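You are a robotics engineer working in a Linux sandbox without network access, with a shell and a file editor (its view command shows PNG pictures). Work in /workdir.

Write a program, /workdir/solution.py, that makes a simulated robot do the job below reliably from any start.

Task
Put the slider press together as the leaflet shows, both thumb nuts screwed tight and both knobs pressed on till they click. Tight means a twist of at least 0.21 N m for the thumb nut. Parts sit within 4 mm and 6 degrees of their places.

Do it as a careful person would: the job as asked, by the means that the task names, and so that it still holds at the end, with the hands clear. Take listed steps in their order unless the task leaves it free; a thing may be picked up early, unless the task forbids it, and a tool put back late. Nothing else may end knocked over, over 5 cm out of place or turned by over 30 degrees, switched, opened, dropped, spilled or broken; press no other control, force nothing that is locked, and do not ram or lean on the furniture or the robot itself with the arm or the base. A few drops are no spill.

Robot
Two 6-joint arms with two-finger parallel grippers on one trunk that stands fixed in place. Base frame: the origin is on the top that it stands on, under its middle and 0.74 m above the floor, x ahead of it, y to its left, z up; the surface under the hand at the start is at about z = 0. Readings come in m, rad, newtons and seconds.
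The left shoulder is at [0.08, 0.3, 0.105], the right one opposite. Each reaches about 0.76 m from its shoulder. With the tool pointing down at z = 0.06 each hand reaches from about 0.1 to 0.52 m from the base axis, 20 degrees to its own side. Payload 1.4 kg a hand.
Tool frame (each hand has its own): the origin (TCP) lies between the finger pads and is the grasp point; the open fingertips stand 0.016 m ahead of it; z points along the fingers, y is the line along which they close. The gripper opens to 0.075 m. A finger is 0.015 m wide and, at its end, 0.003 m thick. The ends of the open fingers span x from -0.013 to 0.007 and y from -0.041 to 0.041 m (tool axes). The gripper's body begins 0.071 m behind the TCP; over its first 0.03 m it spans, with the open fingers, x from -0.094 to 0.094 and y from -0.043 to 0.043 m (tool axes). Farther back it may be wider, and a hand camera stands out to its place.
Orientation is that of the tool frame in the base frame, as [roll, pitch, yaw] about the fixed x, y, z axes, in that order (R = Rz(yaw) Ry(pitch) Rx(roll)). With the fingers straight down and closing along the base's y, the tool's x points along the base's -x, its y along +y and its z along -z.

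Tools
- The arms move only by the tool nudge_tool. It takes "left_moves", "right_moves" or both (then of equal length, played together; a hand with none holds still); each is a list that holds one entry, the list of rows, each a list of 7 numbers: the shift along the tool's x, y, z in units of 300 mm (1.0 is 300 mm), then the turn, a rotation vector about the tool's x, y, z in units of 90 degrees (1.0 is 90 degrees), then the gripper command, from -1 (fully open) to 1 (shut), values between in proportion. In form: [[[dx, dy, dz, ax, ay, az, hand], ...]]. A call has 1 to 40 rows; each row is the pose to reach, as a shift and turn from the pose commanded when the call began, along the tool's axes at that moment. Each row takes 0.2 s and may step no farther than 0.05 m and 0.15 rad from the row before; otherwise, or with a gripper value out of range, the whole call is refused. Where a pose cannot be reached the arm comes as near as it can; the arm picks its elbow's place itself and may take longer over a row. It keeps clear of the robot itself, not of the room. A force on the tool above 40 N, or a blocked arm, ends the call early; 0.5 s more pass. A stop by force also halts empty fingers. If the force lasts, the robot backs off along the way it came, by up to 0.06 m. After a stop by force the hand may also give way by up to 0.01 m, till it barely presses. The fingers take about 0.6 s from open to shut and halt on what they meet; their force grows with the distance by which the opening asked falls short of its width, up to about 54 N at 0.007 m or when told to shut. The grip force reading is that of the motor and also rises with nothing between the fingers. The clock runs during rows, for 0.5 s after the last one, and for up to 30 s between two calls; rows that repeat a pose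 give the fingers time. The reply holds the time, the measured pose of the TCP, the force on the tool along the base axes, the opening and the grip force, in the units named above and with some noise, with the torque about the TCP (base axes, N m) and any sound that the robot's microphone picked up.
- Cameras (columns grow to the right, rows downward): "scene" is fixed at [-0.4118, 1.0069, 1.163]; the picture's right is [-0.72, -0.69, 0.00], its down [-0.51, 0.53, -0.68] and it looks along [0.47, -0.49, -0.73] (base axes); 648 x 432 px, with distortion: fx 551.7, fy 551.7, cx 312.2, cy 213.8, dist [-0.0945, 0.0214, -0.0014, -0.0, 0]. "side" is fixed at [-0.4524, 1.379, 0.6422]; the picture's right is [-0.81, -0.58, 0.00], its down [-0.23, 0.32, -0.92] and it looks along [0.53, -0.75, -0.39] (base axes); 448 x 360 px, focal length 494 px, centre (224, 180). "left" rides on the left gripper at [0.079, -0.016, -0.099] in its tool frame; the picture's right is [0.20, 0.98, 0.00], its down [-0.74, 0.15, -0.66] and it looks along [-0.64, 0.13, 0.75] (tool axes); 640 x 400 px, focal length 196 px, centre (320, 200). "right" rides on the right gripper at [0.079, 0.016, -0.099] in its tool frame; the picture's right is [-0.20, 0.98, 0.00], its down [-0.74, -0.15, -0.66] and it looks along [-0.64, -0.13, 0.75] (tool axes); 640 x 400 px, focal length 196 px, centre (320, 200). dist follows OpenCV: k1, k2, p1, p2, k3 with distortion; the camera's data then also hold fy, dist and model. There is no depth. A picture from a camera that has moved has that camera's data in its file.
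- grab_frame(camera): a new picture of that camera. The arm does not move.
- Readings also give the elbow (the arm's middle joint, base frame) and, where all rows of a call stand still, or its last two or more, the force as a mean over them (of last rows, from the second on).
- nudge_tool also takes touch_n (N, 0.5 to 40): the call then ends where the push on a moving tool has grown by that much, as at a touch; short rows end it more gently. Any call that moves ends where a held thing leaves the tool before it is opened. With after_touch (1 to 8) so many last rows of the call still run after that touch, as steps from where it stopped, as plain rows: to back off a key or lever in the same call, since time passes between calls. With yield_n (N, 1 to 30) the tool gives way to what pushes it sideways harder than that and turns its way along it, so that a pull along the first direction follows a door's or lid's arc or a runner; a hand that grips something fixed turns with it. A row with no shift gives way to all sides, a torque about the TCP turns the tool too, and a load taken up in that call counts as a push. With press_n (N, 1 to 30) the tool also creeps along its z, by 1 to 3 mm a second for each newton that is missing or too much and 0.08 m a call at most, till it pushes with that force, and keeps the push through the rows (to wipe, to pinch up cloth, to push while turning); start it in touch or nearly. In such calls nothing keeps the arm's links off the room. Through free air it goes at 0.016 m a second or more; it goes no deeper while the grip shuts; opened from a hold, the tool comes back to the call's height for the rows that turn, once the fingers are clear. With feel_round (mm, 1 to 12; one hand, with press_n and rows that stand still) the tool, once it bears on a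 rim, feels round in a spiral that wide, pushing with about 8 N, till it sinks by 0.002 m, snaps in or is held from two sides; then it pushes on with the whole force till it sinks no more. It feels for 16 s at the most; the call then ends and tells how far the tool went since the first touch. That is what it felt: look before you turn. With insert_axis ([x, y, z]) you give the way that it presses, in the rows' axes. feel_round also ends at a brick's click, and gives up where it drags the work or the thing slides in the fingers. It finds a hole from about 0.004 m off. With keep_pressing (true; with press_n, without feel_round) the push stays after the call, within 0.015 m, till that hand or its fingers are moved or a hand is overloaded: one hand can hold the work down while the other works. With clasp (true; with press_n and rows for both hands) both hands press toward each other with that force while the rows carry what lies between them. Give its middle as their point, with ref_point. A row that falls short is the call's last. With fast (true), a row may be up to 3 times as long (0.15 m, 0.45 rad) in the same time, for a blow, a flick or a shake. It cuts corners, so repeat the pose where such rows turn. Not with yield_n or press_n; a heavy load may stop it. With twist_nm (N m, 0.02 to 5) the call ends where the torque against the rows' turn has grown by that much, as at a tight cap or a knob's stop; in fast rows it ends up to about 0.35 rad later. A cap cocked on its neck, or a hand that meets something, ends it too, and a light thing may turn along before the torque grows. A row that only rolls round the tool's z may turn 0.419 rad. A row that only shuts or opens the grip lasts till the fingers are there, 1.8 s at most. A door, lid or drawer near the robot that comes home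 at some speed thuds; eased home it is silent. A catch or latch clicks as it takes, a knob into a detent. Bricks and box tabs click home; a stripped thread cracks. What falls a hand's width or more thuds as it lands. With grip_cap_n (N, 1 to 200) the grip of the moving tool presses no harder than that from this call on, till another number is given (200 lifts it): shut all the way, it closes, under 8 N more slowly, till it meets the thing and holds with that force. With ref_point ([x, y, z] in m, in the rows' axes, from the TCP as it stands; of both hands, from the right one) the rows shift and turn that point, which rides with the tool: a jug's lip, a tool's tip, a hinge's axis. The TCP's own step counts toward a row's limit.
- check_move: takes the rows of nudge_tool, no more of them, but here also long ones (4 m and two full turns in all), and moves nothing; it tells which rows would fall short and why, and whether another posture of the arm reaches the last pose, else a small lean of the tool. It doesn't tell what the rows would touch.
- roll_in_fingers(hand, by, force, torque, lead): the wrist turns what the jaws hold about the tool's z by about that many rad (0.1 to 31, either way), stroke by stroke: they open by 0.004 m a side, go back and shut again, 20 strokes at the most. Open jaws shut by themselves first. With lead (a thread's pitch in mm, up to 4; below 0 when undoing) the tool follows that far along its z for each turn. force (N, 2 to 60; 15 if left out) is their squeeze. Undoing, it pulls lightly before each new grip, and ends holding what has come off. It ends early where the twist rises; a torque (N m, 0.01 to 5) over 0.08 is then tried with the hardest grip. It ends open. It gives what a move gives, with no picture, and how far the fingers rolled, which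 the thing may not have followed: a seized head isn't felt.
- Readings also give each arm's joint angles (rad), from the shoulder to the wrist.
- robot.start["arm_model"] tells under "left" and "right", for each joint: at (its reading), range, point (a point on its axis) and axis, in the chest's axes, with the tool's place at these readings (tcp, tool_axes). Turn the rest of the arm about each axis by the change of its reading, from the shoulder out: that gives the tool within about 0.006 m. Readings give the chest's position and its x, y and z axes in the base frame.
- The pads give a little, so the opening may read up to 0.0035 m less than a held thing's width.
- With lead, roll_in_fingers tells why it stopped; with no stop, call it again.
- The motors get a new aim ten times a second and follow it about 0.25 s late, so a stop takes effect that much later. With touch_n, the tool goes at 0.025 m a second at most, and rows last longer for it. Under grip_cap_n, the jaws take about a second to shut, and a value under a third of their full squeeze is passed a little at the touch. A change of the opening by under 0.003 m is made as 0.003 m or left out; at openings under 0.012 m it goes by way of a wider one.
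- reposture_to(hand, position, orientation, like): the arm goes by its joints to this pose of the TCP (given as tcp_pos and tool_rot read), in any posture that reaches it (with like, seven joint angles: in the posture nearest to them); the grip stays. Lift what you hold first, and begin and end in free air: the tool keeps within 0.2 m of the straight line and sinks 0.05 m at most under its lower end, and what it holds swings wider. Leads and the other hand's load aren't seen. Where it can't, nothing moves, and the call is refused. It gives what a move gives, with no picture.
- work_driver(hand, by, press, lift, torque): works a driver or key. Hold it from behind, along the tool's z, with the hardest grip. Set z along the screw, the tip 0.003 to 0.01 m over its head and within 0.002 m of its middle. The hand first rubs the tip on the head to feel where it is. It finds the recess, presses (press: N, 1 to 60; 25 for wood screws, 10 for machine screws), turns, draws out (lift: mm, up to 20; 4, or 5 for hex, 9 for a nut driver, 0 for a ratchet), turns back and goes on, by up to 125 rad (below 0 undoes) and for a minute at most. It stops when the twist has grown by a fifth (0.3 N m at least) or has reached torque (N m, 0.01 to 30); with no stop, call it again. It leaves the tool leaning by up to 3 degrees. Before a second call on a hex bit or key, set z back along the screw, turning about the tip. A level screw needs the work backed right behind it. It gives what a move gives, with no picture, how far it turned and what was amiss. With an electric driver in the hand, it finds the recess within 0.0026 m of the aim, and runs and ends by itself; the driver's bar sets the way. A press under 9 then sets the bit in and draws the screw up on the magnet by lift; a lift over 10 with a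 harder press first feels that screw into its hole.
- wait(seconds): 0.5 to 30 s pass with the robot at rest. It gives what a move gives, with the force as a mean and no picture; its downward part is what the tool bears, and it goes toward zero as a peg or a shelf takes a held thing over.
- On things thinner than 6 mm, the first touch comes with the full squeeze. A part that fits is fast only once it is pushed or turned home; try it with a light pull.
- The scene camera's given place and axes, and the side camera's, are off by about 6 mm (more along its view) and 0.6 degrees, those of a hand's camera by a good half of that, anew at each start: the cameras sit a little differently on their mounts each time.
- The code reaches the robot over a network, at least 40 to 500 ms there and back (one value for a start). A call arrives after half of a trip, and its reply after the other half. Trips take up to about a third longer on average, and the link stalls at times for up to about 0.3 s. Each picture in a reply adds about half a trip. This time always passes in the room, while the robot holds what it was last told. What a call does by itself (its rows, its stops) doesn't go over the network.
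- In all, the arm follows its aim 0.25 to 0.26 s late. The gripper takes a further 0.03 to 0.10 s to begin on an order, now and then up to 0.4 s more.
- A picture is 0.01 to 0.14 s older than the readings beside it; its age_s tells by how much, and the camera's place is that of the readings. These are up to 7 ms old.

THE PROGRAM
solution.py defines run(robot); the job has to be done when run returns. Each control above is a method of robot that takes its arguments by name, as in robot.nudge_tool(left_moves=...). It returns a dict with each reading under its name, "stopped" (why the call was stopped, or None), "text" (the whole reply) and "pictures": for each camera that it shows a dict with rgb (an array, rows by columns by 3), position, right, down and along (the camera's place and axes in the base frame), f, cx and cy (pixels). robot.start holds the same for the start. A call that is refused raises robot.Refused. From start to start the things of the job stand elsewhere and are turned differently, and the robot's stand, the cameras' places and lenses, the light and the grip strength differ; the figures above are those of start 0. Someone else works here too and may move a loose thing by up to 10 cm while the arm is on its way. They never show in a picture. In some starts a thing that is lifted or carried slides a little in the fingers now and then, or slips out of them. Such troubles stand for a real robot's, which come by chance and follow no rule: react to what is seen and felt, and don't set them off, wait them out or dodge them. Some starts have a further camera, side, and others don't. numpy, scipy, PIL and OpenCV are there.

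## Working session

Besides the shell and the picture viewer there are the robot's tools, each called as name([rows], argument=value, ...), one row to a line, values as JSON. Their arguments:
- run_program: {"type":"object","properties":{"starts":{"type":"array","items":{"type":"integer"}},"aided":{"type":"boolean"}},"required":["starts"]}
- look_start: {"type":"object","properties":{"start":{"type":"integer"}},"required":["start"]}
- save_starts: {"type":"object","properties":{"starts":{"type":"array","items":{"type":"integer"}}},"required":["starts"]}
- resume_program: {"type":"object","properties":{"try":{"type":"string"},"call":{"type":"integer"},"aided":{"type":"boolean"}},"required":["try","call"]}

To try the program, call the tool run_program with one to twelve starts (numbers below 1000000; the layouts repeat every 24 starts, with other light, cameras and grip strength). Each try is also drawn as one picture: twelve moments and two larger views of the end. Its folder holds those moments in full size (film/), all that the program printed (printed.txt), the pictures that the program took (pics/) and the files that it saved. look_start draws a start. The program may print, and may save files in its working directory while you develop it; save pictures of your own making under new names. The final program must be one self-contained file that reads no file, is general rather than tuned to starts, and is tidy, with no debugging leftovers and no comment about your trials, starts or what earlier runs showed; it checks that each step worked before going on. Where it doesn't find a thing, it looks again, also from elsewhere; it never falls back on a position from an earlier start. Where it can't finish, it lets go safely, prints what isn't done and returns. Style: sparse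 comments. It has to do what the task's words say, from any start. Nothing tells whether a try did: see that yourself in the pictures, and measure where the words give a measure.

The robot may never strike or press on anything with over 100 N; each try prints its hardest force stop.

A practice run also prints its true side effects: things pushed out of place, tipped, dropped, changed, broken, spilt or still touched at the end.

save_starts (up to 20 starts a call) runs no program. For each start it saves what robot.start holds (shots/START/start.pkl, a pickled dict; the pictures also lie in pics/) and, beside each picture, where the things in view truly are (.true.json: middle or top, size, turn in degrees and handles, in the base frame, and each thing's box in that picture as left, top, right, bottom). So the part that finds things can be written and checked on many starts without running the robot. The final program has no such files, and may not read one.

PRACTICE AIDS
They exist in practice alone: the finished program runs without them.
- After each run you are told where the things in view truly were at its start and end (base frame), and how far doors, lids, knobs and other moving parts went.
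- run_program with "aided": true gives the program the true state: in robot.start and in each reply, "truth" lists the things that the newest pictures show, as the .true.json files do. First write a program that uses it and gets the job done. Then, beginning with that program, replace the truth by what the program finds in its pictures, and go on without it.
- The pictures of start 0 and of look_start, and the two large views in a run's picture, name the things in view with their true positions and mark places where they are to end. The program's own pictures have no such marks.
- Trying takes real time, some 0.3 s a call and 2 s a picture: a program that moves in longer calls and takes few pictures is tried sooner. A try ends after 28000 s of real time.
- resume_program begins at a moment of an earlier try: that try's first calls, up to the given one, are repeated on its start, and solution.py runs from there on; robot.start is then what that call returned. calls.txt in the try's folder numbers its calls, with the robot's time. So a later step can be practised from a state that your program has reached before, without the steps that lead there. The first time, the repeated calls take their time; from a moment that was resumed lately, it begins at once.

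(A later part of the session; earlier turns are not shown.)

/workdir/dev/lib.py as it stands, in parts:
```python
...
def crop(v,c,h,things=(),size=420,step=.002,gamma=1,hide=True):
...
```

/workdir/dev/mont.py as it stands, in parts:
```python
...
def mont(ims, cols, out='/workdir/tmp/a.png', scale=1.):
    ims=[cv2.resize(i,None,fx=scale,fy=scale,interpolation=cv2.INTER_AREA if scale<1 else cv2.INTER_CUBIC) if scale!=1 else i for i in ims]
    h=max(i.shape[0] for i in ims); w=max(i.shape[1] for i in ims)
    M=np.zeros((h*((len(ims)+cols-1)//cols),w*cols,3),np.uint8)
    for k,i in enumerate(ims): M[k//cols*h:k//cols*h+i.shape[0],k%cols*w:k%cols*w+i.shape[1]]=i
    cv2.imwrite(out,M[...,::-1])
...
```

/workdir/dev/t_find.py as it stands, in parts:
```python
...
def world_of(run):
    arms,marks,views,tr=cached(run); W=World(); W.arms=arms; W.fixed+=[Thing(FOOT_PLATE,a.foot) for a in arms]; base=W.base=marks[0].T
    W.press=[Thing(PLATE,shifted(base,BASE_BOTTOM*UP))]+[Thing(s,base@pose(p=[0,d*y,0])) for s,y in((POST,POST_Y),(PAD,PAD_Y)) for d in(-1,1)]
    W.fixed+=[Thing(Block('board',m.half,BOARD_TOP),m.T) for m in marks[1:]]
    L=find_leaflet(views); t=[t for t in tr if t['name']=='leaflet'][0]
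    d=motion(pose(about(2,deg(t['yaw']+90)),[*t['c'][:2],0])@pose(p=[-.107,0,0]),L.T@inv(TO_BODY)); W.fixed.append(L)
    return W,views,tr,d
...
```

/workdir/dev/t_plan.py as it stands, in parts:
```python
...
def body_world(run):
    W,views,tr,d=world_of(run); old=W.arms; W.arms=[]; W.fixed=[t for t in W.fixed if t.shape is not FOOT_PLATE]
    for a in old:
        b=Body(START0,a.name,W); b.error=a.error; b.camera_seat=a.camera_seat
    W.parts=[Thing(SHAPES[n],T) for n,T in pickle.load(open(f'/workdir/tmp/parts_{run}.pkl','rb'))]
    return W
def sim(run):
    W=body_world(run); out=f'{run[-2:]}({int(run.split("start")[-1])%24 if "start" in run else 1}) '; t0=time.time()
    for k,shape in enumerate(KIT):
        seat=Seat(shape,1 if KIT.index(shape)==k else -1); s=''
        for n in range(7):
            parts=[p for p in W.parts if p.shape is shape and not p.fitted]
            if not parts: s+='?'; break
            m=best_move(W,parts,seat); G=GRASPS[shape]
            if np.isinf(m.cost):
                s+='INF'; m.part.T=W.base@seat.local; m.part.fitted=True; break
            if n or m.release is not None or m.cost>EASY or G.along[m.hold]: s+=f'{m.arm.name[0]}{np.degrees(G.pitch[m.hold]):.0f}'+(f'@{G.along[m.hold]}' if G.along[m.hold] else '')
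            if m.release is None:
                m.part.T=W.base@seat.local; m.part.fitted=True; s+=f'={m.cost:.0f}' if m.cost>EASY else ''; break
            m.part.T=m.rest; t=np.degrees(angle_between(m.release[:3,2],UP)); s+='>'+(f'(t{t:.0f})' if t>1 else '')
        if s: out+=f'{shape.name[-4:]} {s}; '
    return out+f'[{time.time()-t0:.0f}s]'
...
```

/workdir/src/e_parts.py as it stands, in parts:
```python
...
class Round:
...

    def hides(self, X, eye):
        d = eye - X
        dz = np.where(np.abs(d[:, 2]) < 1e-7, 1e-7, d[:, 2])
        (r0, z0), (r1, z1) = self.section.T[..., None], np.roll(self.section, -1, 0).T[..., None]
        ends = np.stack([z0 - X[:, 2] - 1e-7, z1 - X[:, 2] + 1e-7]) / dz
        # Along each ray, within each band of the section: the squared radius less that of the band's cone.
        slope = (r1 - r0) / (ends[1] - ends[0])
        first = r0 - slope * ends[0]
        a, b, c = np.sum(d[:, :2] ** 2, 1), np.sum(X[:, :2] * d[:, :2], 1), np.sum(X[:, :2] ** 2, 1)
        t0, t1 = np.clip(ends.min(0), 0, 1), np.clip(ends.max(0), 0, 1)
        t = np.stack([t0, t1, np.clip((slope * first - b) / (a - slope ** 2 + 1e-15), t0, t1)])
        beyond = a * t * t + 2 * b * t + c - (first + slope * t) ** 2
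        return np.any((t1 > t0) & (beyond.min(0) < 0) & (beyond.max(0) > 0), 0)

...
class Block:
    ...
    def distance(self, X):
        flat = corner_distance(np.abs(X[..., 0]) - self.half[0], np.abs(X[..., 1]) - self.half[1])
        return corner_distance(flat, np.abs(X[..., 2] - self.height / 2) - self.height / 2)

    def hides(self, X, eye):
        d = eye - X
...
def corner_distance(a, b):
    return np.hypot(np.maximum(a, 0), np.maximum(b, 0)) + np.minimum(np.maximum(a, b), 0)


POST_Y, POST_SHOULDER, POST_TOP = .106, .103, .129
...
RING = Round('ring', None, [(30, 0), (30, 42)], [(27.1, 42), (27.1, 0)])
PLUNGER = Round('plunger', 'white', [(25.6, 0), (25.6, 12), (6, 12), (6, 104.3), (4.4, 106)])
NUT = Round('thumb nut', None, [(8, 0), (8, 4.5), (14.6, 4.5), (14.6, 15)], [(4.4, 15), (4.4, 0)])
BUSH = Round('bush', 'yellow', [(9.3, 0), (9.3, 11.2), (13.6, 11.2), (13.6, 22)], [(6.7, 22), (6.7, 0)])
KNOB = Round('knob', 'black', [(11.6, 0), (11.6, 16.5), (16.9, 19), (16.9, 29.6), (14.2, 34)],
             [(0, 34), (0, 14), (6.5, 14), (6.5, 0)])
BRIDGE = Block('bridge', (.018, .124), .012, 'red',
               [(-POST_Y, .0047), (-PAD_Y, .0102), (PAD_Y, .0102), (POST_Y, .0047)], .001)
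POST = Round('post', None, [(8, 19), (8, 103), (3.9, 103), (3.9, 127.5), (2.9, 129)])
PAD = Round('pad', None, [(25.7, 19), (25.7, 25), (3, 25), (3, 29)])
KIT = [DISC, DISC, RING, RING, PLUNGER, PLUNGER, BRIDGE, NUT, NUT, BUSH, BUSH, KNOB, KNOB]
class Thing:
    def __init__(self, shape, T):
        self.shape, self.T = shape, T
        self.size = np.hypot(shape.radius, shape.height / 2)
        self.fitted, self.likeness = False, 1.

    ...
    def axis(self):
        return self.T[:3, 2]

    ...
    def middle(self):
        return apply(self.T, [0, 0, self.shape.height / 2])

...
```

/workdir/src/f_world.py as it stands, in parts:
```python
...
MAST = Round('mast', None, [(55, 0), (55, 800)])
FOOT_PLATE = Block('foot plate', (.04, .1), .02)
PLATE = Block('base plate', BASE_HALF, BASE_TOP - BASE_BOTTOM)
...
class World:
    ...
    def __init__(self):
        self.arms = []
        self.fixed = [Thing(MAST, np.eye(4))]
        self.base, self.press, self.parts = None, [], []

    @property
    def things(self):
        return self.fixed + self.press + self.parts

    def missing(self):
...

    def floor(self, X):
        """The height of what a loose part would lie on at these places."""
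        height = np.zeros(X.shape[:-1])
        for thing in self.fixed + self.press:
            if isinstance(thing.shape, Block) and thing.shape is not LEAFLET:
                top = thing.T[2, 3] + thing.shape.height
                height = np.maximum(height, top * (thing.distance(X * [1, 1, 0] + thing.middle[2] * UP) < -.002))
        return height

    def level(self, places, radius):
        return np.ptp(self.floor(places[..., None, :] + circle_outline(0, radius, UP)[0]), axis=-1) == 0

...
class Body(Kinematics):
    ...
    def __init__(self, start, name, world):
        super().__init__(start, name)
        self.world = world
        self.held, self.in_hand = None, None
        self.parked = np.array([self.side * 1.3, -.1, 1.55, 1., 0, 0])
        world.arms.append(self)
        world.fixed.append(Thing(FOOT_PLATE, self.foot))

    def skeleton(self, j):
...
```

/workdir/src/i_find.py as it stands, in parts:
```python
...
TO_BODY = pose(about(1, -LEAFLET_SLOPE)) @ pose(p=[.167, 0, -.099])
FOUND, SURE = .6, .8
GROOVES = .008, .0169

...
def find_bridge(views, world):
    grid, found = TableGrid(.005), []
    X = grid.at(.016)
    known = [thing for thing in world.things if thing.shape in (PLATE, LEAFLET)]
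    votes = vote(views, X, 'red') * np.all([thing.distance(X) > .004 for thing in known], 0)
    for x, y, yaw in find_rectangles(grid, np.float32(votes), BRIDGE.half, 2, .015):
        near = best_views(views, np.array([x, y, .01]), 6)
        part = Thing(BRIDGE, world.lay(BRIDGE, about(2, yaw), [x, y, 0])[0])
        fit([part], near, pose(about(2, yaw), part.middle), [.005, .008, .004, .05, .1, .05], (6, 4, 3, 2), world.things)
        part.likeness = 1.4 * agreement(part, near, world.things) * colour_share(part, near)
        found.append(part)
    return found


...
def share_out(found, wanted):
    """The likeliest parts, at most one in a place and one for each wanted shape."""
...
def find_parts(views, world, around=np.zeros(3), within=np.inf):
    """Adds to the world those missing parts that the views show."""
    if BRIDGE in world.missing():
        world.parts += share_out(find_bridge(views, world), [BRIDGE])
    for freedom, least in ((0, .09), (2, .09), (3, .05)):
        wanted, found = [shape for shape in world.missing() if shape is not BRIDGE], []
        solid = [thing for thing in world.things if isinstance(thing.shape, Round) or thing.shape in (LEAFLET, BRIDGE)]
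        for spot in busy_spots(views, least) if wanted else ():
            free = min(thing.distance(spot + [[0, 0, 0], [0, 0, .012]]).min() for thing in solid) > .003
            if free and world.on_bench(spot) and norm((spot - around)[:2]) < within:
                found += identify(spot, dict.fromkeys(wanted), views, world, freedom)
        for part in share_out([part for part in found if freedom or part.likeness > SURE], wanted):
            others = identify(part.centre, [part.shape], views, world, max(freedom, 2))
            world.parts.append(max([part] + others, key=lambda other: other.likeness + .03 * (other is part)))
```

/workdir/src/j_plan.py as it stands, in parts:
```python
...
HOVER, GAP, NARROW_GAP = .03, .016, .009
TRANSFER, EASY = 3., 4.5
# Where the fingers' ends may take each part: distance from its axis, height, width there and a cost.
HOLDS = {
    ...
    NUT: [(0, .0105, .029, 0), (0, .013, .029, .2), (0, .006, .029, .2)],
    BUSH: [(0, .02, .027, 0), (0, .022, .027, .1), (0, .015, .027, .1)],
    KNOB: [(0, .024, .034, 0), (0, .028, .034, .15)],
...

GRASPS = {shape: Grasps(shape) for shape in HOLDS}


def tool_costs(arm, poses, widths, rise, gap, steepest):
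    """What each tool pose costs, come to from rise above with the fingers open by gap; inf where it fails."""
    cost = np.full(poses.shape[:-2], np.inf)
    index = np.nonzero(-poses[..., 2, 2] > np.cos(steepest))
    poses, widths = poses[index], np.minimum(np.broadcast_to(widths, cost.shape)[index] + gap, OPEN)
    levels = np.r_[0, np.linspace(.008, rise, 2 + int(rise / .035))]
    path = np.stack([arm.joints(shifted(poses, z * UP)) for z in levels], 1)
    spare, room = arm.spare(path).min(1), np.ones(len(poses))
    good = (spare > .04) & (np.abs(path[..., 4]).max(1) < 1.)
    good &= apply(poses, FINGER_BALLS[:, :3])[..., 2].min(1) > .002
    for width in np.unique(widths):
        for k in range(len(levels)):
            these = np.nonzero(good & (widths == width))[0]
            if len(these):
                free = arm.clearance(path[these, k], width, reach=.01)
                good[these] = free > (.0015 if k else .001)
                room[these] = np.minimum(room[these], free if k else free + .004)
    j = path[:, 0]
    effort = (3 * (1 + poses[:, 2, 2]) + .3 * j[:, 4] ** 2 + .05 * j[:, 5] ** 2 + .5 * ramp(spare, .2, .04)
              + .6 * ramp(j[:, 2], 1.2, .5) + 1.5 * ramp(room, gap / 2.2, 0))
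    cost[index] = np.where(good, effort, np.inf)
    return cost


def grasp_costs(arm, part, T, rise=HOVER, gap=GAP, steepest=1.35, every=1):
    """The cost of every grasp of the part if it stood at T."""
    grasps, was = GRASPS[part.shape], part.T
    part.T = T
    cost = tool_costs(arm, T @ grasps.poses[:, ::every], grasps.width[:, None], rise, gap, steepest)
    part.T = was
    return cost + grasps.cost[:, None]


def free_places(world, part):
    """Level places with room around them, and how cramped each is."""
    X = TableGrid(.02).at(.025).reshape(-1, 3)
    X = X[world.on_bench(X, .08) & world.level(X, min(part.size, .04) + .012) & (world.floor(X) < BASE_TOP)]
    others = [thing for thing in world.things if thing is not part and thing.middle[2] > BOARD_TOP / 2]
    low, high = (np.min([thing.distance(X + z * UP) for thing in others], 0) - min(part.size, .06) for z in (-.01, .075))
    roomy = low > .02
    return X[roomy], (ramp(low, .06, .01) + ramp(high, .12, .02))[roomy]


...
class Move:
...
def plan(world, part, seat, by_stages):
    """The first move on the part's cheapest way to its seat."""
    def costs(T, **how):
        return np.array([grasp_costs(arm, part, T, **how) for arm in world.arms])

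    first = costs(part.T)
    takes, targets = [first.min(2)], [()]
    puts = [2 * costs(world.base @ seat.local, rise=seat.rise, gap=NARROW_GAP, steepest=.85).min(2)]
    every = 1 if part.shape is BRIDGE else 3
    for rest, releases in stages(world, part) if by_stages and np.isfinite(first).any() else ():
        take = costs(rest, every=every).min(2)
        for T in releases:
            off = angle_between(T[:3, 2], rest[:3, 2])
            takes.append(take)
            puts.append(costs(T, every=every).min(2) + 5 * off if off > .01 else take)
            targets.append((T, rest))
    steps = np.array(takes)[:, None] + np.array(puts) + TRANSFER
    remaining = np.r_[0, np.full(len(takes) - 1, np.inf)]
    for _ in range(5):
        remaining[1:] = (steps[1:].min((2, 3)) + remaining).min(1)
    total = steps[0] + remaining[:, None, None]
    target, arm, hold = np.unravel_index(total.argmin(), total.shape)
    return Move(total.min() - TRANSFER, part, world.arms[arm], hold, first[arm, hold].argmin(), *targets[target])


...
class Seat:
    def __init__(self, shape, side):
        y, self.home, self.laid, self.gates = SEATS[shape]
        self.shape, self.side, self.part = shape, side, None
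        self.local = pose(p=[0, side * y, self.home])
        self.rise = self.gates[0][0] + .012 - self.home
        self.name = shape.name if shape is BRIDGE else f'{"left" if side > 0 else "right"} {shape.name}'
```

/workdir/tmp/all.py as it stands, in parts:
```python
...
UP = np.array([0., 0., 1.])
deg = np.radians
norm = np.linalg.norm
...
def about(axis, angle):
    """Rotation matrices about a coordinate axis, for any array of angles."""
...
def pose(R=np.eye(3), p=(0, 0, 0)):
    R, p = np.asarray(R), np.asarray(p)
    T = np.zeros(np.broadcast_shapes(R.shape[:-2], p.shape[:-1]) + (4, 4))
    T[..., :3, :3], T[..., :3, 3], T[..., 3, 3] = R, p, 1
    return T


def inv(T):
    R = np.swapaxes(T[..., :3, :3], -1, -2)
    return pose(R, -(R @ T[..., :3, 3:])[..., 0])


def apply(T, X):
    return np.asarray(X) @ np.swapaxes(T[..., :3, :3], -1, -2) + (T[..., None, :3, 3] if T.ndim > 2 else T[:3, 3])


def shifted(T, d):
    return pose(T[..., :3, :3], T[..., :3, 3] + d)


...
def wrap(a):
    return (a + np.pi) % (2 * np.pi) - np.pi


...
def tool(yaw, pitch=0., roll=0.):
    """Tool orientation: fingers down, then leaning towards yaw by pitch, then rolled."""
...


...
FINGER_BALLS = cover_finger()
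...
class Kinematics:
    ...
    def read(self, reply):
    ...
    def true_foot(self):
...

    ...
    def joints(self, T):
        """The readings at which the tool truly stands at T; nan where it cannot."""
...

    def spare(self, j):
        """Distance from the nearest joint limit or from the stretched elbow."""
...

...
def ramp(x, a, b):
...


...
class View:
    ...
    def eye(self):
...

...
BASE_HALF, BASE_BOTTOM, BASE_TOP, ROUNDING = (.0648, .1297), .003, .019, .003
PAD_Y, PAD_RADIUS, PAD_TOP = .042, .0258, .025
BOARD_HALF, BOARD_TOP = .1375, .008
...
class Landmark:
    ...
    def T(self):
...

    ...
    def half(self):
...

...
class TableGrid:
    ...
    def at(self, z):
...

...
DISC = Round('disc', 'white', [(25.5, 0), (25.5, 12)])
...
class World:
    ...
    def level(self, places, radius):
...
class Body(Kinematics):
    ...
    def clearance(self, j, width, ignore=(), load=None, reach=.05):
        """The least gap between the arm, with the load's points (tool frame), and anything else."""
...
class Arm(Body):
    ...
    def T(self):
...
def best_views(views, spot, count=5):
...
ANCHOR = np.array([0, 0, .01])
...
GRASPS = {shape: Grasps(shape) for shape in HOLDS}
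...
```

```bash
cd /workdir; python3 - <<'EOF'
s=open('src/j_plan.py').read()
s=s.replace('''def tool_costs(arm, poses, widths, rise, gap, steepest):
    """What each tool pose costs, come to from rise above with the fingers open by gap; inf where it fails."""''','''def tool_costs(arm, poses, widths, rise=HOVER, gap=GAP, steepest=1.35, margin=.001):
    """What each tool pose costs, come to from rise above with the fingers open by gap; inf where it fails."""''')
s=s.replace("good = (spare > .04) & (np.abs(path[..., 4]).max(1) < 1.)\n    good &= apply(poses, FINGER_BALLS[:, :3])[..., 2].min(1) > .002","good = (spare > .025 + 15 * margin) & (np.abs(path[..., 4]).max(1) < 1.1 - 100 * margin)\n    good &= apply(poses, FINGER_BALLS[:, :3])[..., 2].min(1) > 0")
s=s.replace("good[these] = free > (.0015 if k else .001)","good[these] = free > margin + .0005 * (k > 0)")
s=s.replace('''def grasp_costs(arm, part, T, rise=HOVER, gap=GAP, steepest=1.35, every=1):''','''def grasp_costs(arm, part, T, every=1, **how):''')
s=s.replace("grasps.width[:, None], rise, gap, steepest)","grasps.width[:, None], **how)")
s=s.replace("puts = [2 * costs(world.base @ seat.local, rise=seat.rise, gap=NARROW_GAP, steepest=.85).min(2)]","puts = [2 * costs(world.base @ seat.local, **seat.access).min(2)]")
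s=s.replace('''        self.local = pose(p=[0, side * y, self.home])
        self.rise = self.gates[0][0] + .012 - self.home
''','''        self.local, self.done = pose(p=[0, side * y, self.laid]), False
        self.access = dict(rise=self.gates[0][0] + .012 - self.laid, gap=NARROW_GAP, steepest=.85)
''')
s+='''
    def holds(self, local, height):
        """Whether a part with this pose on the press sits here, no higher than height."""
        shift = local[:3, 3] - self.local[:3, 3]
        turned = self.shape is BRIDGE and abs(local[0, 1]) > .03
        return norm(shift[:2]) < .0038 and -.004 < local[2, 3] - self.home < height - self.home and local[2, 2] > .994 and not turned
'''
open('src/j_plan.py','w').write(s)

s=open('src/e_parts.py').read()
s=s.replace('''    def hides(self, X, eye):
        d = eye - X
        dz =''','''    def top(self, X):
        r = np.hypot(X[..., 0], X[..., 1])[..., None]
        over = (r >= self.section[-1, 0]) & (r < self.outside[:, 0])
        return np.where(over, self.outside[:, 1], -np.inf).max(-1)

    def hides(self, X, eye):
        d = eye - X
        dz =''')
s=s.replace('''    def hides(self, X, eye):
        d = eye - X
        ends = (np.array([[*-self.half''','''    def top(self, X):
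        return np.where(np.all(np.abs(X[..., :2]) < self.half - .002, -1), self.height, -np.inf)

    def hides(self, X, eye):
        d = eye - X
        ends = (np.array([[*-self.half''')
s=s.replace("self.fitted, self.likeness = False, 1.","self.fitted, self.likeness = False, 1.")
open('src/e_parts.py','w').write(s)

s=open('src/f_world.py').read()
a=s.index('    def floor'); b=s.index('    def level')
s=s[:a]+'''    def floor(self, X):
        """The height of what a loose part would lie on at these places."""
        height = np.zeros(X.shape[:-1])
        for thing in self.boards + self.assembly:
            near = np.hypot(*np.moveaxis(X[..., :2] - thing.T[:2, 3], -1, 0)) < thing.shape.radius
            if near.any():
                height[near] = np.maximum(height[near], thing.T[2, 3] + thing.shape.top(apply(inv(thing.T), X[near])))
        return height

'''+s[b:]
s=s.replace('''        self.base, self.press, self.parts = None, [], []

    @property
    def things(self):
        return self.fixed + self.press + self.parts
''','''        self.base, self.press, self.boards, self.parts = None, [], [], []

    @property
    def things(self):
        return self.fixed + self.boards + self.press + self.parts

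    @property
    def assembly(self):
        return self.press + [part for part in self.parts if part.fitted]

    def loose(self, shape=None):
        return [part for part in self.parts if not part.fitted and shape in (None, part.shape)]

    def set_base(self, T):
        for thing in self.assembly:
            thing.T = T @ inv(self.base) @ thing.T
        self.base = T
        self.press = [Thing(PLATE, shifted(T, BASE_BOTTOM * UP))] + [
            Thing(shape, T @ pose(p=[0, side * y, 0])) for shape, y in ((POST, POST_Y), (PAD, PAD_Y)) for side in (-1, 1)]
''')
open('src/f_world.py','w').write(s)
s=open('src/j_plan.py').read()
s=s.replace("if thing is not part and thing.middle[2] > BOARD_TOP / 2]","if thing is not part and thing not in world.boards]")
open('src/j_plan.py','w').write(s)

s=open('dev/t_find.py').read()
a=s.index("base=W.base"); b=s.index("    L=find_leaflet")
s=s[:a]+"W.set_base(marks[0].T)\n    W.boards=[Thing(Block('board',m.half,BOARD_TOP),m.T) for m in marks[1:]]\n"+s[b:]
open('dev/t_find.py','w').write(s)
s=open('dev/t_plan.py').read()
s=s.replace("seat=Seat(shape,1 if KIT.index(shape)==k else -1)","seat=Seat(shape,(1 if KIT.index(shape)==k else -1)*(-1 if W.base[1,3]>0 else 1))")
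open('dev/t_plan.py','w').write(s)
EOF
cat tmp/find.txt | tail -2; cd dev; OMP_NUM_THREADS=1 timeout 570 python3 t_find.py 52 53 54 56 58 59 60 63 67 70
```

```text
20 leaf [ 1. -0.] 0.5 t 0 53 miss []  nut 0.78 2 t46/46; 
11 leaf [ 1. -2.] 1.0 t 0 33 miss []  nut 0.81 1; 
52 leaf [2. 0.] -0.1 t 2 29 miss [] 
53 leaf [-0.  3.] -0.9 t 2 26 miss [] 
54 leaf [ 2. -1.] 0.0 t 2 25 miss [] idge 1.03 2 t7/3; knob 0.82 1; 
56 leaf [-2. -1.] 1.2 t 2 25 miss [] 
58 leaf [2. 4.] -2.2 t 2 26 miss []  nut 0.85 3;  nut 0.83 1; 
59 leaf [-1. -1.] 0.1 t 2 100 miss ['plunger'] idge 0.91 2 t7/3; disc 1.08 505 t168/0; bush 0.85 1; knob 0.83 1; 
60 leaf [-1.  3.] -0.5 t 2 26 miss [] 
63 leaf [2. 1.] -0.7 t 2 27 miss []  nut 0.83 1; 
67 leaf [-0. -0.] 0.4 t 2 26 miss [] knob 0.95 3; 
70 leaf [ 0. -1.] 0.2 t 2 54 miss [] disc 1.02 3; ring 0.92 3 t3/0; 
```

```bash
cd /workdir; python3 - <<'EOF'
s=open('src/i_find.py').read()
s=s.replace("for part in share_out([part for part in found if freedom or part.likeness > SURE], wanted):","for part in share_out([part for part in found if freedom or part.stands], wanted):")
s=s.replace("[.005, .008, .004, .05, .1, .05]","[.005, .008, .004, .04, .03, .05]")
s=s.replace("FOUND, SURE = .6, .8\n","FOUND = .6\n")
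open('src/i_find.py','w').write(s)
s=open('src/e_parts.py').read()
s=s.replace('''    @property
    def middle(self):''','''    @property
    def stands(self):
        """Whether it is known well and stands on an end."""
        return self.likeness > .8 and abs(self.axis[2]) > .999

    @property
    def middle(self):''')
open('src/e_parts.py','w').write(s)
EOF
cd dev; OMP_NUM_THREADS=1 timeout 200 python3 t_find.py 59 54;  OMP_NUM_THREADS=1 timeout 370 python3 t_plan.py 48 50 51 55 57 61 62 64
```

```text
54 leaf [ 2. -1.] 0.0 t 0 26 miss [] idge 1.00 3 t5/3; knob 0.82 1; 
59 leaf [-1. -1.] 0.1 t 0 46 miss [] bush 0.85 1; knob 0.83 1; 
48(0) idge l38>l-7; knob r150>(t97)l-38; [13s]
50(2) idge l-15@0.022>l-22@-0.085=10; bush l-75>(t69)l30; knob l-120>(t90)l-45; [20s]
51(3) knob r-135>(t97)r-45; [11s]
55(7) [5s]
57(9) disc l53>l0; ring l53>l0; idge l-15@-0.062=8; bush INF; [8s]
61(13) idge l22>l-22@-0.085=10; [7s]
62(14) idge l-7>r-15; [7s]
64(16) bush INF; bush INF; knob r-82>(t74)r38; [10s]
```

```bash
cd /workdir/dev; cat > t_br.py <<'EOF'
from t_plan import *
for run in ('021_start50','021_start57','021_start62'):
    W=body_world(run)
    for k,shape in enumerate(KIT[:6]):
        p=W.loose(shape)[0]; p.T=W.base@Seat(shape,(-1)**k).local; p.fitted=True
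    seat=Seat(BRIDGE,1); p=W.loose(BRIDGE)[0]; G=GRASPS[BRIDGE]
    for rise in (.052,.048,.044,.03):
        for arm in W.arms:
            c=grasp_costs(arm,p,W.base@seat.local,**{**seat.access,'rise':rise}).min(1)
            if np.isfinite(c).any(): print(run,rise,arm.name,{float(a):[int(np.degrees(x)) for x in G.pitch[np.isfinite(c)&(G.along==a)&(G.height<.01)]] for a in (0,-.022,.022,-.062)})
    arm=W.arms[0]
    for pitch in (-30,-15,0,15,30):
        h=np.argmin(abs(G.pitch-deg(pitch)));print(pitch,[np.degrees(arm.joints(shifted(W.base@seat.local@G.poses[h,s],.048*UP))).round() for s in (0,1)])
EOF
OMP_NUM_THREADS=1 python3 t_br.py
```

```text
021_start50 0.052 left {0.0: [], -0.022: [], 0.022: [], -0.062: []}
021_start50 0.048 left {0.0: [], -0.022: [], 0.022: [], -0.062: []}
021_start50 0.044 left {0.0: [], -0.022: [], 0.022: [], -0.062: [-14]}
021_start50 0.03 left {0.0: [-14, -7, 0, 7], -0.022: [-22, -14, -7, 0, 7], 0.022: [-7, 0, 7, 14], -0.062: [-14, -7, 0]}
021_start50 0.03 right {0.0: [], -0.022: [], 0.022: [], -0.062: []}
-30 [array([ 21.,  19.,  85.,  92., -27.,  64.]), array([-22.,  19.,  85.,  92.,  30., -66.])]
-15 [array([ 15.,  14.,  85.,  90., -14.,  73.]), array([-16.,  14.,  85.,  90.,  16., -75.])]
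0 [array([ 7., 11., 84., 89.,  1., 81.]), array([ -9.,  11.,  84.,  89.,   2., -83.])]
15 [array([-1., 11., 84., 90., 17., 90.]), array([ -0.,  11.,  84.,  90., -14., -92.])]
30 [array([-10.,  13.,  83.,  94.,  32.,  99.]), array([   8.,   13.,   83.,   94.,  -29., -101.])]
021_start57 0.052 left {0.0: [], -0.022: [], 0.022: [], -0.062: [-14]}
021_start57 0.048 left {0.0: [], -0.022: [], 0.022: [], -0.062: [-14, -7]}
021_start57 0.044 left {0.0: [0], -0.022: [-22, -14, -7, 0], 0.022: [7], -0.062: [-14, -7, 0]}
021_start57 0.03 left {0.0: [-22, -14, -7, 0, 7, 14, 22], -0.022: [-29, -22, -14, -7, 0, 7, 14], 0.022: [-14, -7, 0, 7, 14, 22, 29], -0.062: [-14, -7, 0, 7]}
021_start57 0.03 right {0.0: [], -0.022: [], 0.022: [], -0.062: []}
-30 [array([ 23.,  16.,  88.,  90., -29.,  62.]), array([-22.,  16.,  88.,  90.,  26., -67.])]
-15 [array([ 17.,  11.,  87.,  87., -16.,  71.]), array([-16.,  11.,  87.,  87.,  13., -76.])]
0 [array([ 9.,  8., 86., 87., -2., 79.]), array([ -8.,   8.,  86.,  87.,  -2., -85.])]
15 [array([ 0.,  8., 86., 88., 14., 88.]), array([  1.,   8.,  86.,  88., -17., -93.])]
30 [array([-9., 10., 85., 92., 28., 98.]), array([  10.,   10.,   85.,   92.,  -31., -104.])]
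021_start62 0.052 left {0.0: [45], -0.022: [37, 45], 0.022: [], -0.062: [29, 37, 45]}
021_start62 0.052 right {0.0: [-22, -14, -7, 0, 7, 14, 22, 29, 37, 45], -0.022: [-29, -22, -14, -7, 0, 7, 14, 22, 29, 37, 45], 0.022: [-37, -29, -22, -14, -7, 0, 7, 14, 22, 29, 37], -0.062: [-14, 0, 7, 14, 22, 29, 37, 45]}
021_start62 0.048 left {0.0: [45], -0.022: [37, 45], 0.022: [], -0.062: [29, 37, 45]}
021_start62 0.048 right {0.0: [-22, -14, -7, 0, 7, 14, 22, 29, 37, 45], -0.022: [-29, -22, -14, -7, 0, 7, 14, 22, 29, 37, 45], 0.022: [-37, -29, -22, -14, -7, 0, 7, 14, 22, 29, 37], -0.062: [-14, 0, 7, 14, 22, 29, 37, 45]}
021_start62 0.044 left {0.0: [37, 45], -0.022: [37, 45], 0.022: [], -0.062: [29, 37, 45]}
021_start62 0.044 right {0.0: [-22, -14, -7, 0, 7, 14, 22, 29, 37, 45], -0.022: [-29, -22, -14, -7, 0, 7, 14, 22, 29, 37, 45], 0.022: [-37, -29, -22, -14, -7, 0, 7, 14, 22, 29, 37], -0.062: [-14, -7, 0, 7, 14, 22, 29, 37, 45]}
021_start62 0.03 left {0.0: [37, 45], -0.022: [37, 45], 0.022: [], -0.062: [29, 37, 45]}
021_start62 0.03 right {0.0: [-22, -14, -7, 0, 7, 14, 22, 29, 37, 45], -0.022: [-29, -22, -14, -7, 0, 7, 14, 22, 29, 37, 45], 0.022: [-37, -29, -22, -14, -7, 0, 7, 14, 22, 29, 37], -0.062: [-14, -7, 0, 7, 14, 22, 29, 37, 45]}
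-30 [array([-47.,  33.,  63.,  62., -20., 143.]), array([-62.,  nan,  nan,  nan,  nan,  nan])]
-15 [array([-50.,  nan,  nan,  nan,  nan,  nan]), array([-61.,  nan,  nan,  nan,  nan,  nan])]
0 [array([-53.,  nan,  nan,  nan,  nan,  nan]), array([-59.,  nan,  nan,  nan,  nan,  nan])]
15 [array([-56.,  nan,  nan,  nan,  nan,  nan]), array([-56.,  nan,  nan,  nan,  nan,  nan])]
30 [array([-59.,  nan,  nan,  nan,  nan,  nan]), array([-53.,  nan,  nan,  nan,  nan,  nan])]
```

```bash
cd /workdir; python3 - <<'EOF'
s=open('src/j_plan.py').read()
s=s.replace('''def tool_costs(arm, poses, widths, rise=HOVER, gap=GAP, steepest=1.35, margin=.001):
    """What each tool pose costs, come to from rise above with the fingers open by gap; inf where it fails."""''','''def tool_costs(arm, poses, widths, lifts=STRAIGHT_UP, gap=GAP, steepest=1.35, margin=.001):
    """What each tool pose costs, with the way up from it and the fingers open by gap; inf where it fails."""''')
s=s.replace('''    levels = np.r_[0, np.linspace(.008, rise, 2 + int(rise / .035))]
    path = np.stack([arm.joints(shifted(poses, z * UP)) for z in levels], 1)
''','''    path = arm.joints(lifts @ poses[:, None])
''')
s=s.replace("for k in range(len(levels)):","for k in range(len(lifts)):")
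s=s.replace("TRANSFER, EASY = 3., 4.5\n","STRAIGHT_UP = pose(p=np.outer([0, .008, HOVER], UP))\nTRANSFER, EASY = 3., 4.5\n")
s=s.replace("BUSH: [(0, .02, .027, 0), (0, .022, .027, .1), (0, .015, .027, .1)],","BUSH: [(0, .019, .027, 0), (0, .022, .027, .1), (0, .015, .027, .1), (0, .012, .027, .3), (0, .009, .027, .6)],")
s=s.replace("costs(world.base @ seat.local, **seat.access)","costs(world.base @ seat.local, **seat.access(world.base))")
s=s.replace('''        self.local, self.done = pose(p=[0, side * y, self.laid]), False
        self.access = dict(rise=self.gates[0][0] + .012 - self.laid, gap=NARROW_GAP, steepest=.85)
''','''        self.xy, self.hover = np.array([0, side * y]), self.gates[0][0] + .011
        self.local, self.done = self.at(self.xy, self.laid), False
''')
s=s.replace('''    def holds(self''','''    def at(self, xy, z):
        """The part's pose on its way down; the bridge leans while it is high up, where the wrist could not hold it level."""
        return pose(about(1, -.18 * ramp(z, .127, .155) * (self.shape is BRIDGE)), [*xy, z])

    def access(self, base):
        heights = np.r_[self.laid, np.linspace(self.laid + .008, self.hover, 3)]
        lifts = np.array([base @ self.at(self.xy, z) @ inv(base @ self.local) for z in heights])
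        return dict(lifts=lifts, gap=NARROW_GAP, steepest=.85)

    def holds(self''')
open('src/j_plan.py','w').write(s)
EOF
cd dev; OMP_NUM_THREADS=1 timeout 570 python3 t_plan.py
```

```text
48(0) knob r150>(t97)l-38; [13s]
50(2) idge l-15@0.022=5; bush l-75>(t69)l38; knob l-120>(t90)l-45; [23s]
51(3) knob r-135>(t97)r-45; [12s]
55(7) [6s]
57(9) disc l53>l0; ring l53>l0; bush l-135>(t97)l-45; [18s]
61(13) [5s]
62(14) [6s]
64(16) bush l-135>(t97)r-38; bush l-135>(t97)l-45; knob r-82>(t74)r38; [48s]
65(17) [7s]
66(18) idge INF;  nut r-22>l7; [12s]
69(21) bush l-135>(t97)l-45; [17s]
71(23) idge l38@0.022=6; [7s]
52(4) disc INF;  nut r30>l7; [7s]
53(5) [7s]
54(6) idge INF; [6s]
56(8)  nut r0>l7; [8s]
58(10) idge l45=5;  nut r30>l15; [8s]
59(11) [6s]
60(12) [6s]
63(15) idge INF; [6s]
67(19) [6s]
70(22) nger r22>l7; [12s]
20(20) [6s]
11(1) [6s]
```

```bash
cd /workdir/dev; cat > t_br.py <<'EOF'
from t_plan import *
for run in ('021_start66','022_start54','022_start63','022_start58','021_start71'):
    W=body_world(run)
    for k,shape in enumerate(KIT[:6]):
        p=W.loose(shape)[0]; p.T=W.base@Seat(shape,(-1)**k).local; p.fitted=True
    p=W.loose(BRIDGE)[0]; arm=W.arms[0]; d=p.T[:3,3]-arm.foot[:3,3]
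    print(run,p.T[:3,3],'r',norm(d[:2]).round(3),'axis vs bearing',np.degrees(wrap(np.arctan2(p.T[1,1],p.T[0,1])-np.arctan2(d[1],d[0]))).round(),'axis',p.axis)
    pitches=deg(np.arange(-52.5,53,7.5))
    for rho in (0,6,12):
        out={}
        for along in (0,-.022,.022,-.062,.062,-.085,.085,-.11,.11):
            P=np.array([p.T@pose(about(2,s))@pose(about(0,deg(sg*rho))@tool(0,pitches),[along,0,h+.02*np.sin(deg(rho))*.5])@pose(p=-ANCHOR) for s in (np.pi/2,-np.pi/2) for sg in (-1,1) for h in (.0085,.011)])
            c=tool_costs(arm,P,.036).min(0); sp=arm.spare(arm.joints(P)).max()
            out[along]=[int(round(np.degrees(x))) for x in pitches[np.isfinite(c)]] or round(float(sp),2)
        print('  ',rho,out)
W=body_world('022_start52')
for p in W.loose(DISC):
    arm=W.arms[0]; G=GRASPS[DISC]; P=p.T@G.poses; j=arm.joints(P); ok=(arm.spare(j)>.04)&(-P[...,2,2]>.2); c=grasp_costs(arm,p,p.T)
    print(p.T[:3,3],ok.sum(),np.isfinite(c).sum())
    if not np.isfinite(c).any():
        g=arm.clearance(j[ok],.067,reach=.01); o=np.argsort(-g)[:6]
        for i in o: print(round(g[i],4),np.degrees(j[ok][i]).round(),np.degrees(G.pitch[np.nonzero(ok)[0][i]]).round(),G.height[np.nonzero(ok)[0][i]])
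EOF
OMP_NUM_THREADS=1 python3 t_br.py
```

```text
021_start66 [0.45 0.64 0.01] r 0.521 axis vs bearing 84.0 axis [0.1  0.02 0.99]
   0 {0: -1.0, -0.022: -1.0, 0.022: -1.0, -0.062: -1.0, 0.062: -1.0, -0.085: -1.0, 0.085: -1.0, -0.11: -1.0, 0.11: -1.0}
   6 {0: -1.0, -0.022: -1.0, 0.022: -1.0, -0.062: -0.01, 0.062: -0.12, -0.085: 0.09, 0.085: 0.04, -0.11: 0.19, 0.11: 0.12}
   12 {0: [-7, 0], -0.022: [-30, -22, -15, -7, 0, 7, 15, 22, 30], 0.022: [-15, -7, 0, 7], -0.062: [-30, -22, -15, -7, 0, 7, 15], 0.062: [7, 15, 22, 30, 38, 45], -0.085: [-30, -22, -15, -7, 0, 7], 0.085: [15, 22, 30, 38, 45], -0.11: [-30, -22, -15, -7], 0.11: [22, 30, 38, 45]}
022_start54 [0.51 0.72 0.01] r 0.613 axis vs bearing 95.0 axis [0.07 0.03 1.  ]
   0 {0: -1.0, -0.022: -1.0, 0.022: -1.0, -0.062: -1.0, 0.062: -1.0, -0.085: -1.0, 0.085: -1.0, -0.11: -1.0, 0.11: -1.0}
   6 {0: -1.0, -0.022: -1.0, 0.022: -1.0, -0.062: -1.0, 0.062: -1.0, -0.085: -1.0, 0.085: -1.0, -0.11: -1.0, 0.11: -1.0}
   12 {0: -1.0, -0.022: -1.0, 0.022: -1.0, -0.062: -1.0, 0.062: -1.0, -0.085: -1.0, 0.085: -1.0, -0.11: -1.0, 0.11: -1.0}
022_start63 [0.43 0.61 0.01] r 0.483 axis vs bearing 91.0 axis [0.02 0.08 1.  ]
   0 {0: -0.04, -0.022: -0.01, 0.022: -0.05, -0.062: 0.08, 0.062: 0.02, -0.085: 0.14, 0.085: 0.08, -0.11: [-30], 0.11: 0.17}
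   6 {0: [-22, -15, -7, 0, 7, 15, 22, 30], -0.022: [-30, -22, -15, -7, 0, 7, 15, 22], 0.022: [-15, -7, 0, 7, 15, 22, 30, 38], -0.062: [-38, -30, -22, -15, -7, 0, 7], 0.062: [0, 7, 15, 22, 30, 38, 45], -0.085: [-38, -30, -22, -15, -7, 0, 7], 0.085: [7, 15, 22, 30, 38, 45], -0.11: [-30, -22, -15, -7, 0], 0.11: [7, 15, 22, 30, 38, 45]}
   12 {0: [-30, -22, -15, -7, 0, 7, 15, 22, 30, 38, 45], -0.022: [-30, -22, -15, -7, 0, 7, 15, 22, 30, 38, 45], 0.022: [-30, -22, -15, -7, 0, 7, 15, 22, 30, 38, 45], -0.062: [-30, -22, -15, -7, 0, 7, 15, 22, 30], 0.062: [-22, -15, -7, 0, 7, 15, 22, 30, 38, 45], -0.085: [-30, -22, -15, -7, 0, 7, 15, 22, 30], 0.085: [-22, -15, -7, 0, 7, 15, 22, 30, 38, 45], -0.11: [-30, -22, -15, -7, 0, 7, 15, 22], 0.11: [-15, -7, 0, 7, 15, 22, 30, 38, 45]}
022_start58 [0.58 0.6  0.  ] r 0.606 axis vs bearing 30.0 axis [ 0.1  -0.03  0.99]
   0 {0: [45], -0.022: [45], 0.022: 0.45, -0.062: [38, 45], 0.062: -0.39, -0.085: [30, 38, 45], 0.085: -0.36, -0.11: [30, 38], 0.11: -0.32}
   6 {0: [45], -0.022: [38, 45], 0.022: 0.56, -0.062: [30, 38, 45, 53], 0.062: 0.11, -0.085: [30, 38, 45], 0.085: -0.34, -0.11: [22, 30, 38, 45], 0.11: -0.31}
   12 {0: [45], -0.022: [38, 45], 0.022: [45], -0.062: [30, 38, 45, 53], 0.062: 0.29, -0.085: [38, 45], 0.085: -0.32, -0.11: [22, 38], 0.11: -0.28}
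021_start71 [0.5  0.67 0.01] r 0.575 axis vs bearing 30.0 axis [ 0.02 -0.01  1.  ]
   0 {0: 0.95, -0.022: 0.99, 0.022: [38], -0.062: 1.03, 0.062: 0.57, -0.085: 1.01, 0.085: 0.37, -0.11: 1.02, 0.11: -0.0}
   6 {0: 1.02, -0.022: 1.06, 0.022: 0.91, -0.062: 1.11, 0.062: [45], -0.085: 1.09, 0.085: 0.48, -0.11: 1.13, 0.11: 0.2}
   12 {0: 1.09, -0.022: 1.14, 0.022: 0.98, -0.062: 1.19, 0.062: [45], -0.085: 1.18, 0.085: [45], -0.11: 1.23, 0.11: 0.34}
[ 0.47  0.29 -0.  ] 1360 249
[0.13 0.37 0.  ] 1856 0
0.0016 [  7.   3. 141.  60.  13. -23.] -30.0 0.0125
0.0015 [  7.   3. 141.  60.  13. -23.] -30.0 0.0105
0.0012 [  7.   3. 142.  59.  13. -23.] -30.0 0.0085
0.0009 [  5.  11. 138.  62.  15. -20.] -38.0 0.0125
0.0009 [ 40.  19. 128.  68.   1.   1.] -38.0 0.0125
0.0002 [ -1.   9. 141.  61.  17. -23.] -38.0 0.0125
```

```bash
cd /workdir; python3 - <<'EOF'
s=open('src/j_plan.py').read()
a=s.index('# Where the fingers'); b=s.index('GRASPS =')
s=s[:a]+'''# Where the fingers' ends may take each part: height on its axis, width there and a cost. The bridge is also
# taken off its middle, or turned a quarter, by its two large holes.
HOLDS = {
    DISC: [(.0085, .051, 0), (.0105, .051, .15), (.0125, .051, .5), (.002, .051, .2)],
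    RING: [(.026, .06, 0), (.034, .06, .15)],
    PLUNGER: [(.07, .012, 0), (.09, .012, .15), (.035, .012, .25)],
    BRIDGE: [(height, .036, cost + 40 * abs(along), along) for along in (0, -.022, .022, -.062, .062)
             for height, cost in ((.0085, 0), (.011, .15))] + [(height, .067, .5, 0, np.pi / 2) for height in (.0115, .013, .0145)],
    NUT: [(.0105, .029, 0), (.013, .029, .2), (.006, .029, .2)],
    BUSH: [(.019, .027, 0), (.022, .027, .1), (.015, .027, .1), (.012, .027, .3), (.009, .027, .6)],
    KNOB: [(.024, .034, 0), (.028, .034, .15)],
}


class Grasps:
    """All ways to hold a shape: tool poses in its frame, by hold and by spin about its axis."""

    def __init__(self, shape):
        pitches, holds = deg(np.arange(-180, 180, 7.5)), [(*hold, 0, 0)[:5] for hold in HOLDS[shape]]
        self.height, self.width, self.cost, self.along, turn = np.repeat(holds, len(pitches), 0).T
        self.pitch = np.tile(pitches, len(holds))
        self.spins = pose(about(2, deg(np.arange(0, 360, 180 if shape is BRIDGE else 10))))
        places = np.c_[0 * turn, self.along, self.height]
        self.poses = self.spins @ pose(tool(np.pi / 2 - turn, self.pitch), places)[:, None] @ pose(p=-ANCHOR)


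'''+s[b:]
open('src/j_plan.py','w').write(s)
s=open('src/e_parts.py').read()
s=s.replace('''        flat = corner_distance(np.abs(X[..., 0]) - self.half[0], np.abs(X[..., 1]) - self.half[1])
''','''        flat = corner_distance(np.abs(X[..., 0]) - self.half[0], np.abs(X[..., 1]) - self.half[1])
        for y, r in self.holes:
            flat = np.maximum(flat, r - np.hypot(X[..., 0], X[..., 1] - y))
''')
open('src/e_parts.py','w').write(s)
s=open('src/f_world.py').read()
s=s.replace('''        self.fixed = [Thing(MAST, np.eye(4))]
        self.base, self.press, self.boards, self.parts = None, [], [], []
''','''        self.base, self.fixed, self.press, self.boards, self.parts = None, [], [], [], []
''')
s=s.replace('''    def set_base(self''','''    def set_fixed(self, *others):
        feet = [arm.true_foot() for arm in self.arms]
        shift = np.mean([T[:3, 3] - arm.foot[:3, 3] for T, arm in zip(feet, self.arms)], 0)
        self.fixed = [Thing(MAST, pose(p=shift * [1, 1, 0])), *others] + [Thing(FOOT_PLATE, pose(p=T[:3, 3] * [1, 1, 0])) for T in feet]

    def set_base(self''')
s=s.replace("        world.fixed.append(Thing(FOOT_PLATE, self.foot))\n","        world.set_fixed()\n")
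open('src/f_world.py','w').write(s)
s=open('dev/t_find.py').read()
s=s.replace("W.fixed+=[Thing(FOOT_PLATE,a.foot) for a in arms]; ","").replace("W.fixed.append(L)","W.set_fixed(L)")
open('dev/t_find.py','w').write(s)
s=open('dev/t_plan.py').read()
s=s.replace("W.arms=[]; W.fixed=[t for t in W.fixed if t.shape is not FOOT_PLATE]","W.arms=[]; fixed=W.fixed").replace("    W.parts=[Thing","    W.fixed=fixed; W.parts=[Thing")
s=s.replace("+(f'@{G.along[m.hold]}' if G.along[m.hold] else '')","+(f'@{G.along[m.hold]}' if G.along[m.hold] else '')+('X%g'%G.height[m.hold])*int(G.width[m.hold]>.065)")
open('dev/t_plan.py','w').write(s)
EOF
cd dev; OMP_NUM_THREADS=1 timeout 570 python3 t_plan.py 50 66 54 63 58 71 52 48 57 61; cat > t_br.py <<'EOF'
from t_plan import *
W=body_world('022_start52'); print(W.arms[0].error[:6]*1e3)
p=min(W.loose(DISC),key=lambda p:p.T[0,3]); arm=W.arms[0]; G=GRASPS[DISC]; P=p.T@G.poses; j=arm.joints(P); ok=(arm.spare(j)>.04)&(-P[...,2,2]>.2); 
for name,ig in (('all',()),('no plate',W.fixed)):
  for z in (0,.008,.03):
    g=arm.clearance(arm.joints(shifted(P[ok],z*UP)),.067,ignore=ig,reach=.01); o=np.argsort(-np.nan_to_num(g,nan=-1))[:2]
    for i in o: print(name,z,round(g[i],4),np.degrees(j[ok][i]).round(),np.degrees(G.pitch[np.nonzero(ok)[0][i]]).round(),G.height[np.nonzero(ok)[0][i]])
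EOF
python3 t_br.py
```

```text
48(0) knob r150>(t97)l-38; [13s]
50(2) idge l-15@0.022=6; bush l-75>(t69)l38; knob l-120>(t90)l-45; [23s]
57(9) disc l53>l0; ring l53>l0; bush l-135>(t97)l-45; [18s]
61(13) [5s]
66(18) idge l30X0.0145>l0;  nut r-22>l7; [13s]
71(23) idge l38@0.022=7; [7s]
52(4) disc INF;  nut r30>l7; [8s]
54(6) idge l45X0.0145>l0; [7s]
58(10) idge l45=5;  nut r30>l15; [8s]
63(15) idge l22X0.0145>l-7; [7s]
[  0.09  -0.77   0.96  -0.03 -11.29  -0.15]
all 0 0.0016 [  7.   3. 141.  60.  13. -23.] -30.0 0.0125
all 0 0.0015 [  7.   3. 141.  60.  13. -23.] -30.0 0.0105
all 0.008 0.0022 [  7.   3. 141.  60.  13. -23.] -30.0 0.0125
all 0.008 0.0021 [  7.   3. 141.  60.  13. -23.] -30.0 0.0105
all 0.03 0.0152 [ 63.   8. 135.  62.  -8.  16.] -30.0 0.0105
all 0.03 0.0149 [ 64.  16. 131.  66.  -9.  14.] -38.0 0.0105
no plate 0 0.0056 [ 64. -10. 144.  58.  -6.  26.] -15.0 0.0125
no plate 0 0.0054 [ 71.  -4. 142.  59. -10.  27.] -22.0 0.0125
no plate 0.008 0.0085 [ 64. -10. 144.  58.  -6.  26.] -15.0 0.0125
no plate 0.008 0.0084 [ 66.  -2. 140.  60.  -8.  23.] -22.0 0.0125
no plate 0.03 0.0164 [ 64.  18. 132.  63.  -9.  14.] -38.0 0.002
no plate 0.03 0.0155 [ 63.  10. 136.  60.  -8.  16.] -30.0 0.002
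```

```bash
cd /workdir/dev; cat > t_br.py <<'EOF'
from t_find import *
ims=[]
for run in ('022_start52','022_start70'):
    W,views,tr,d=world_of(run)
    for a in W.arms[:1]:
        c=a.true_foot()[:3,3]*[1,1,0]+[.03,.06,.01]
        th=[Thing(Block('p',(.036,.1),.02,rounding=.0005),pose(p=a.true_foot()[:3,3]*[1,1,0]))]
        ims+=[crop(v,c,.09,th,size=330) for v in best_views(views,c+[.02,.02,0],4)]
mont(ims,4)
EOF
python3 t_br.py
```

```text
(no output)
```

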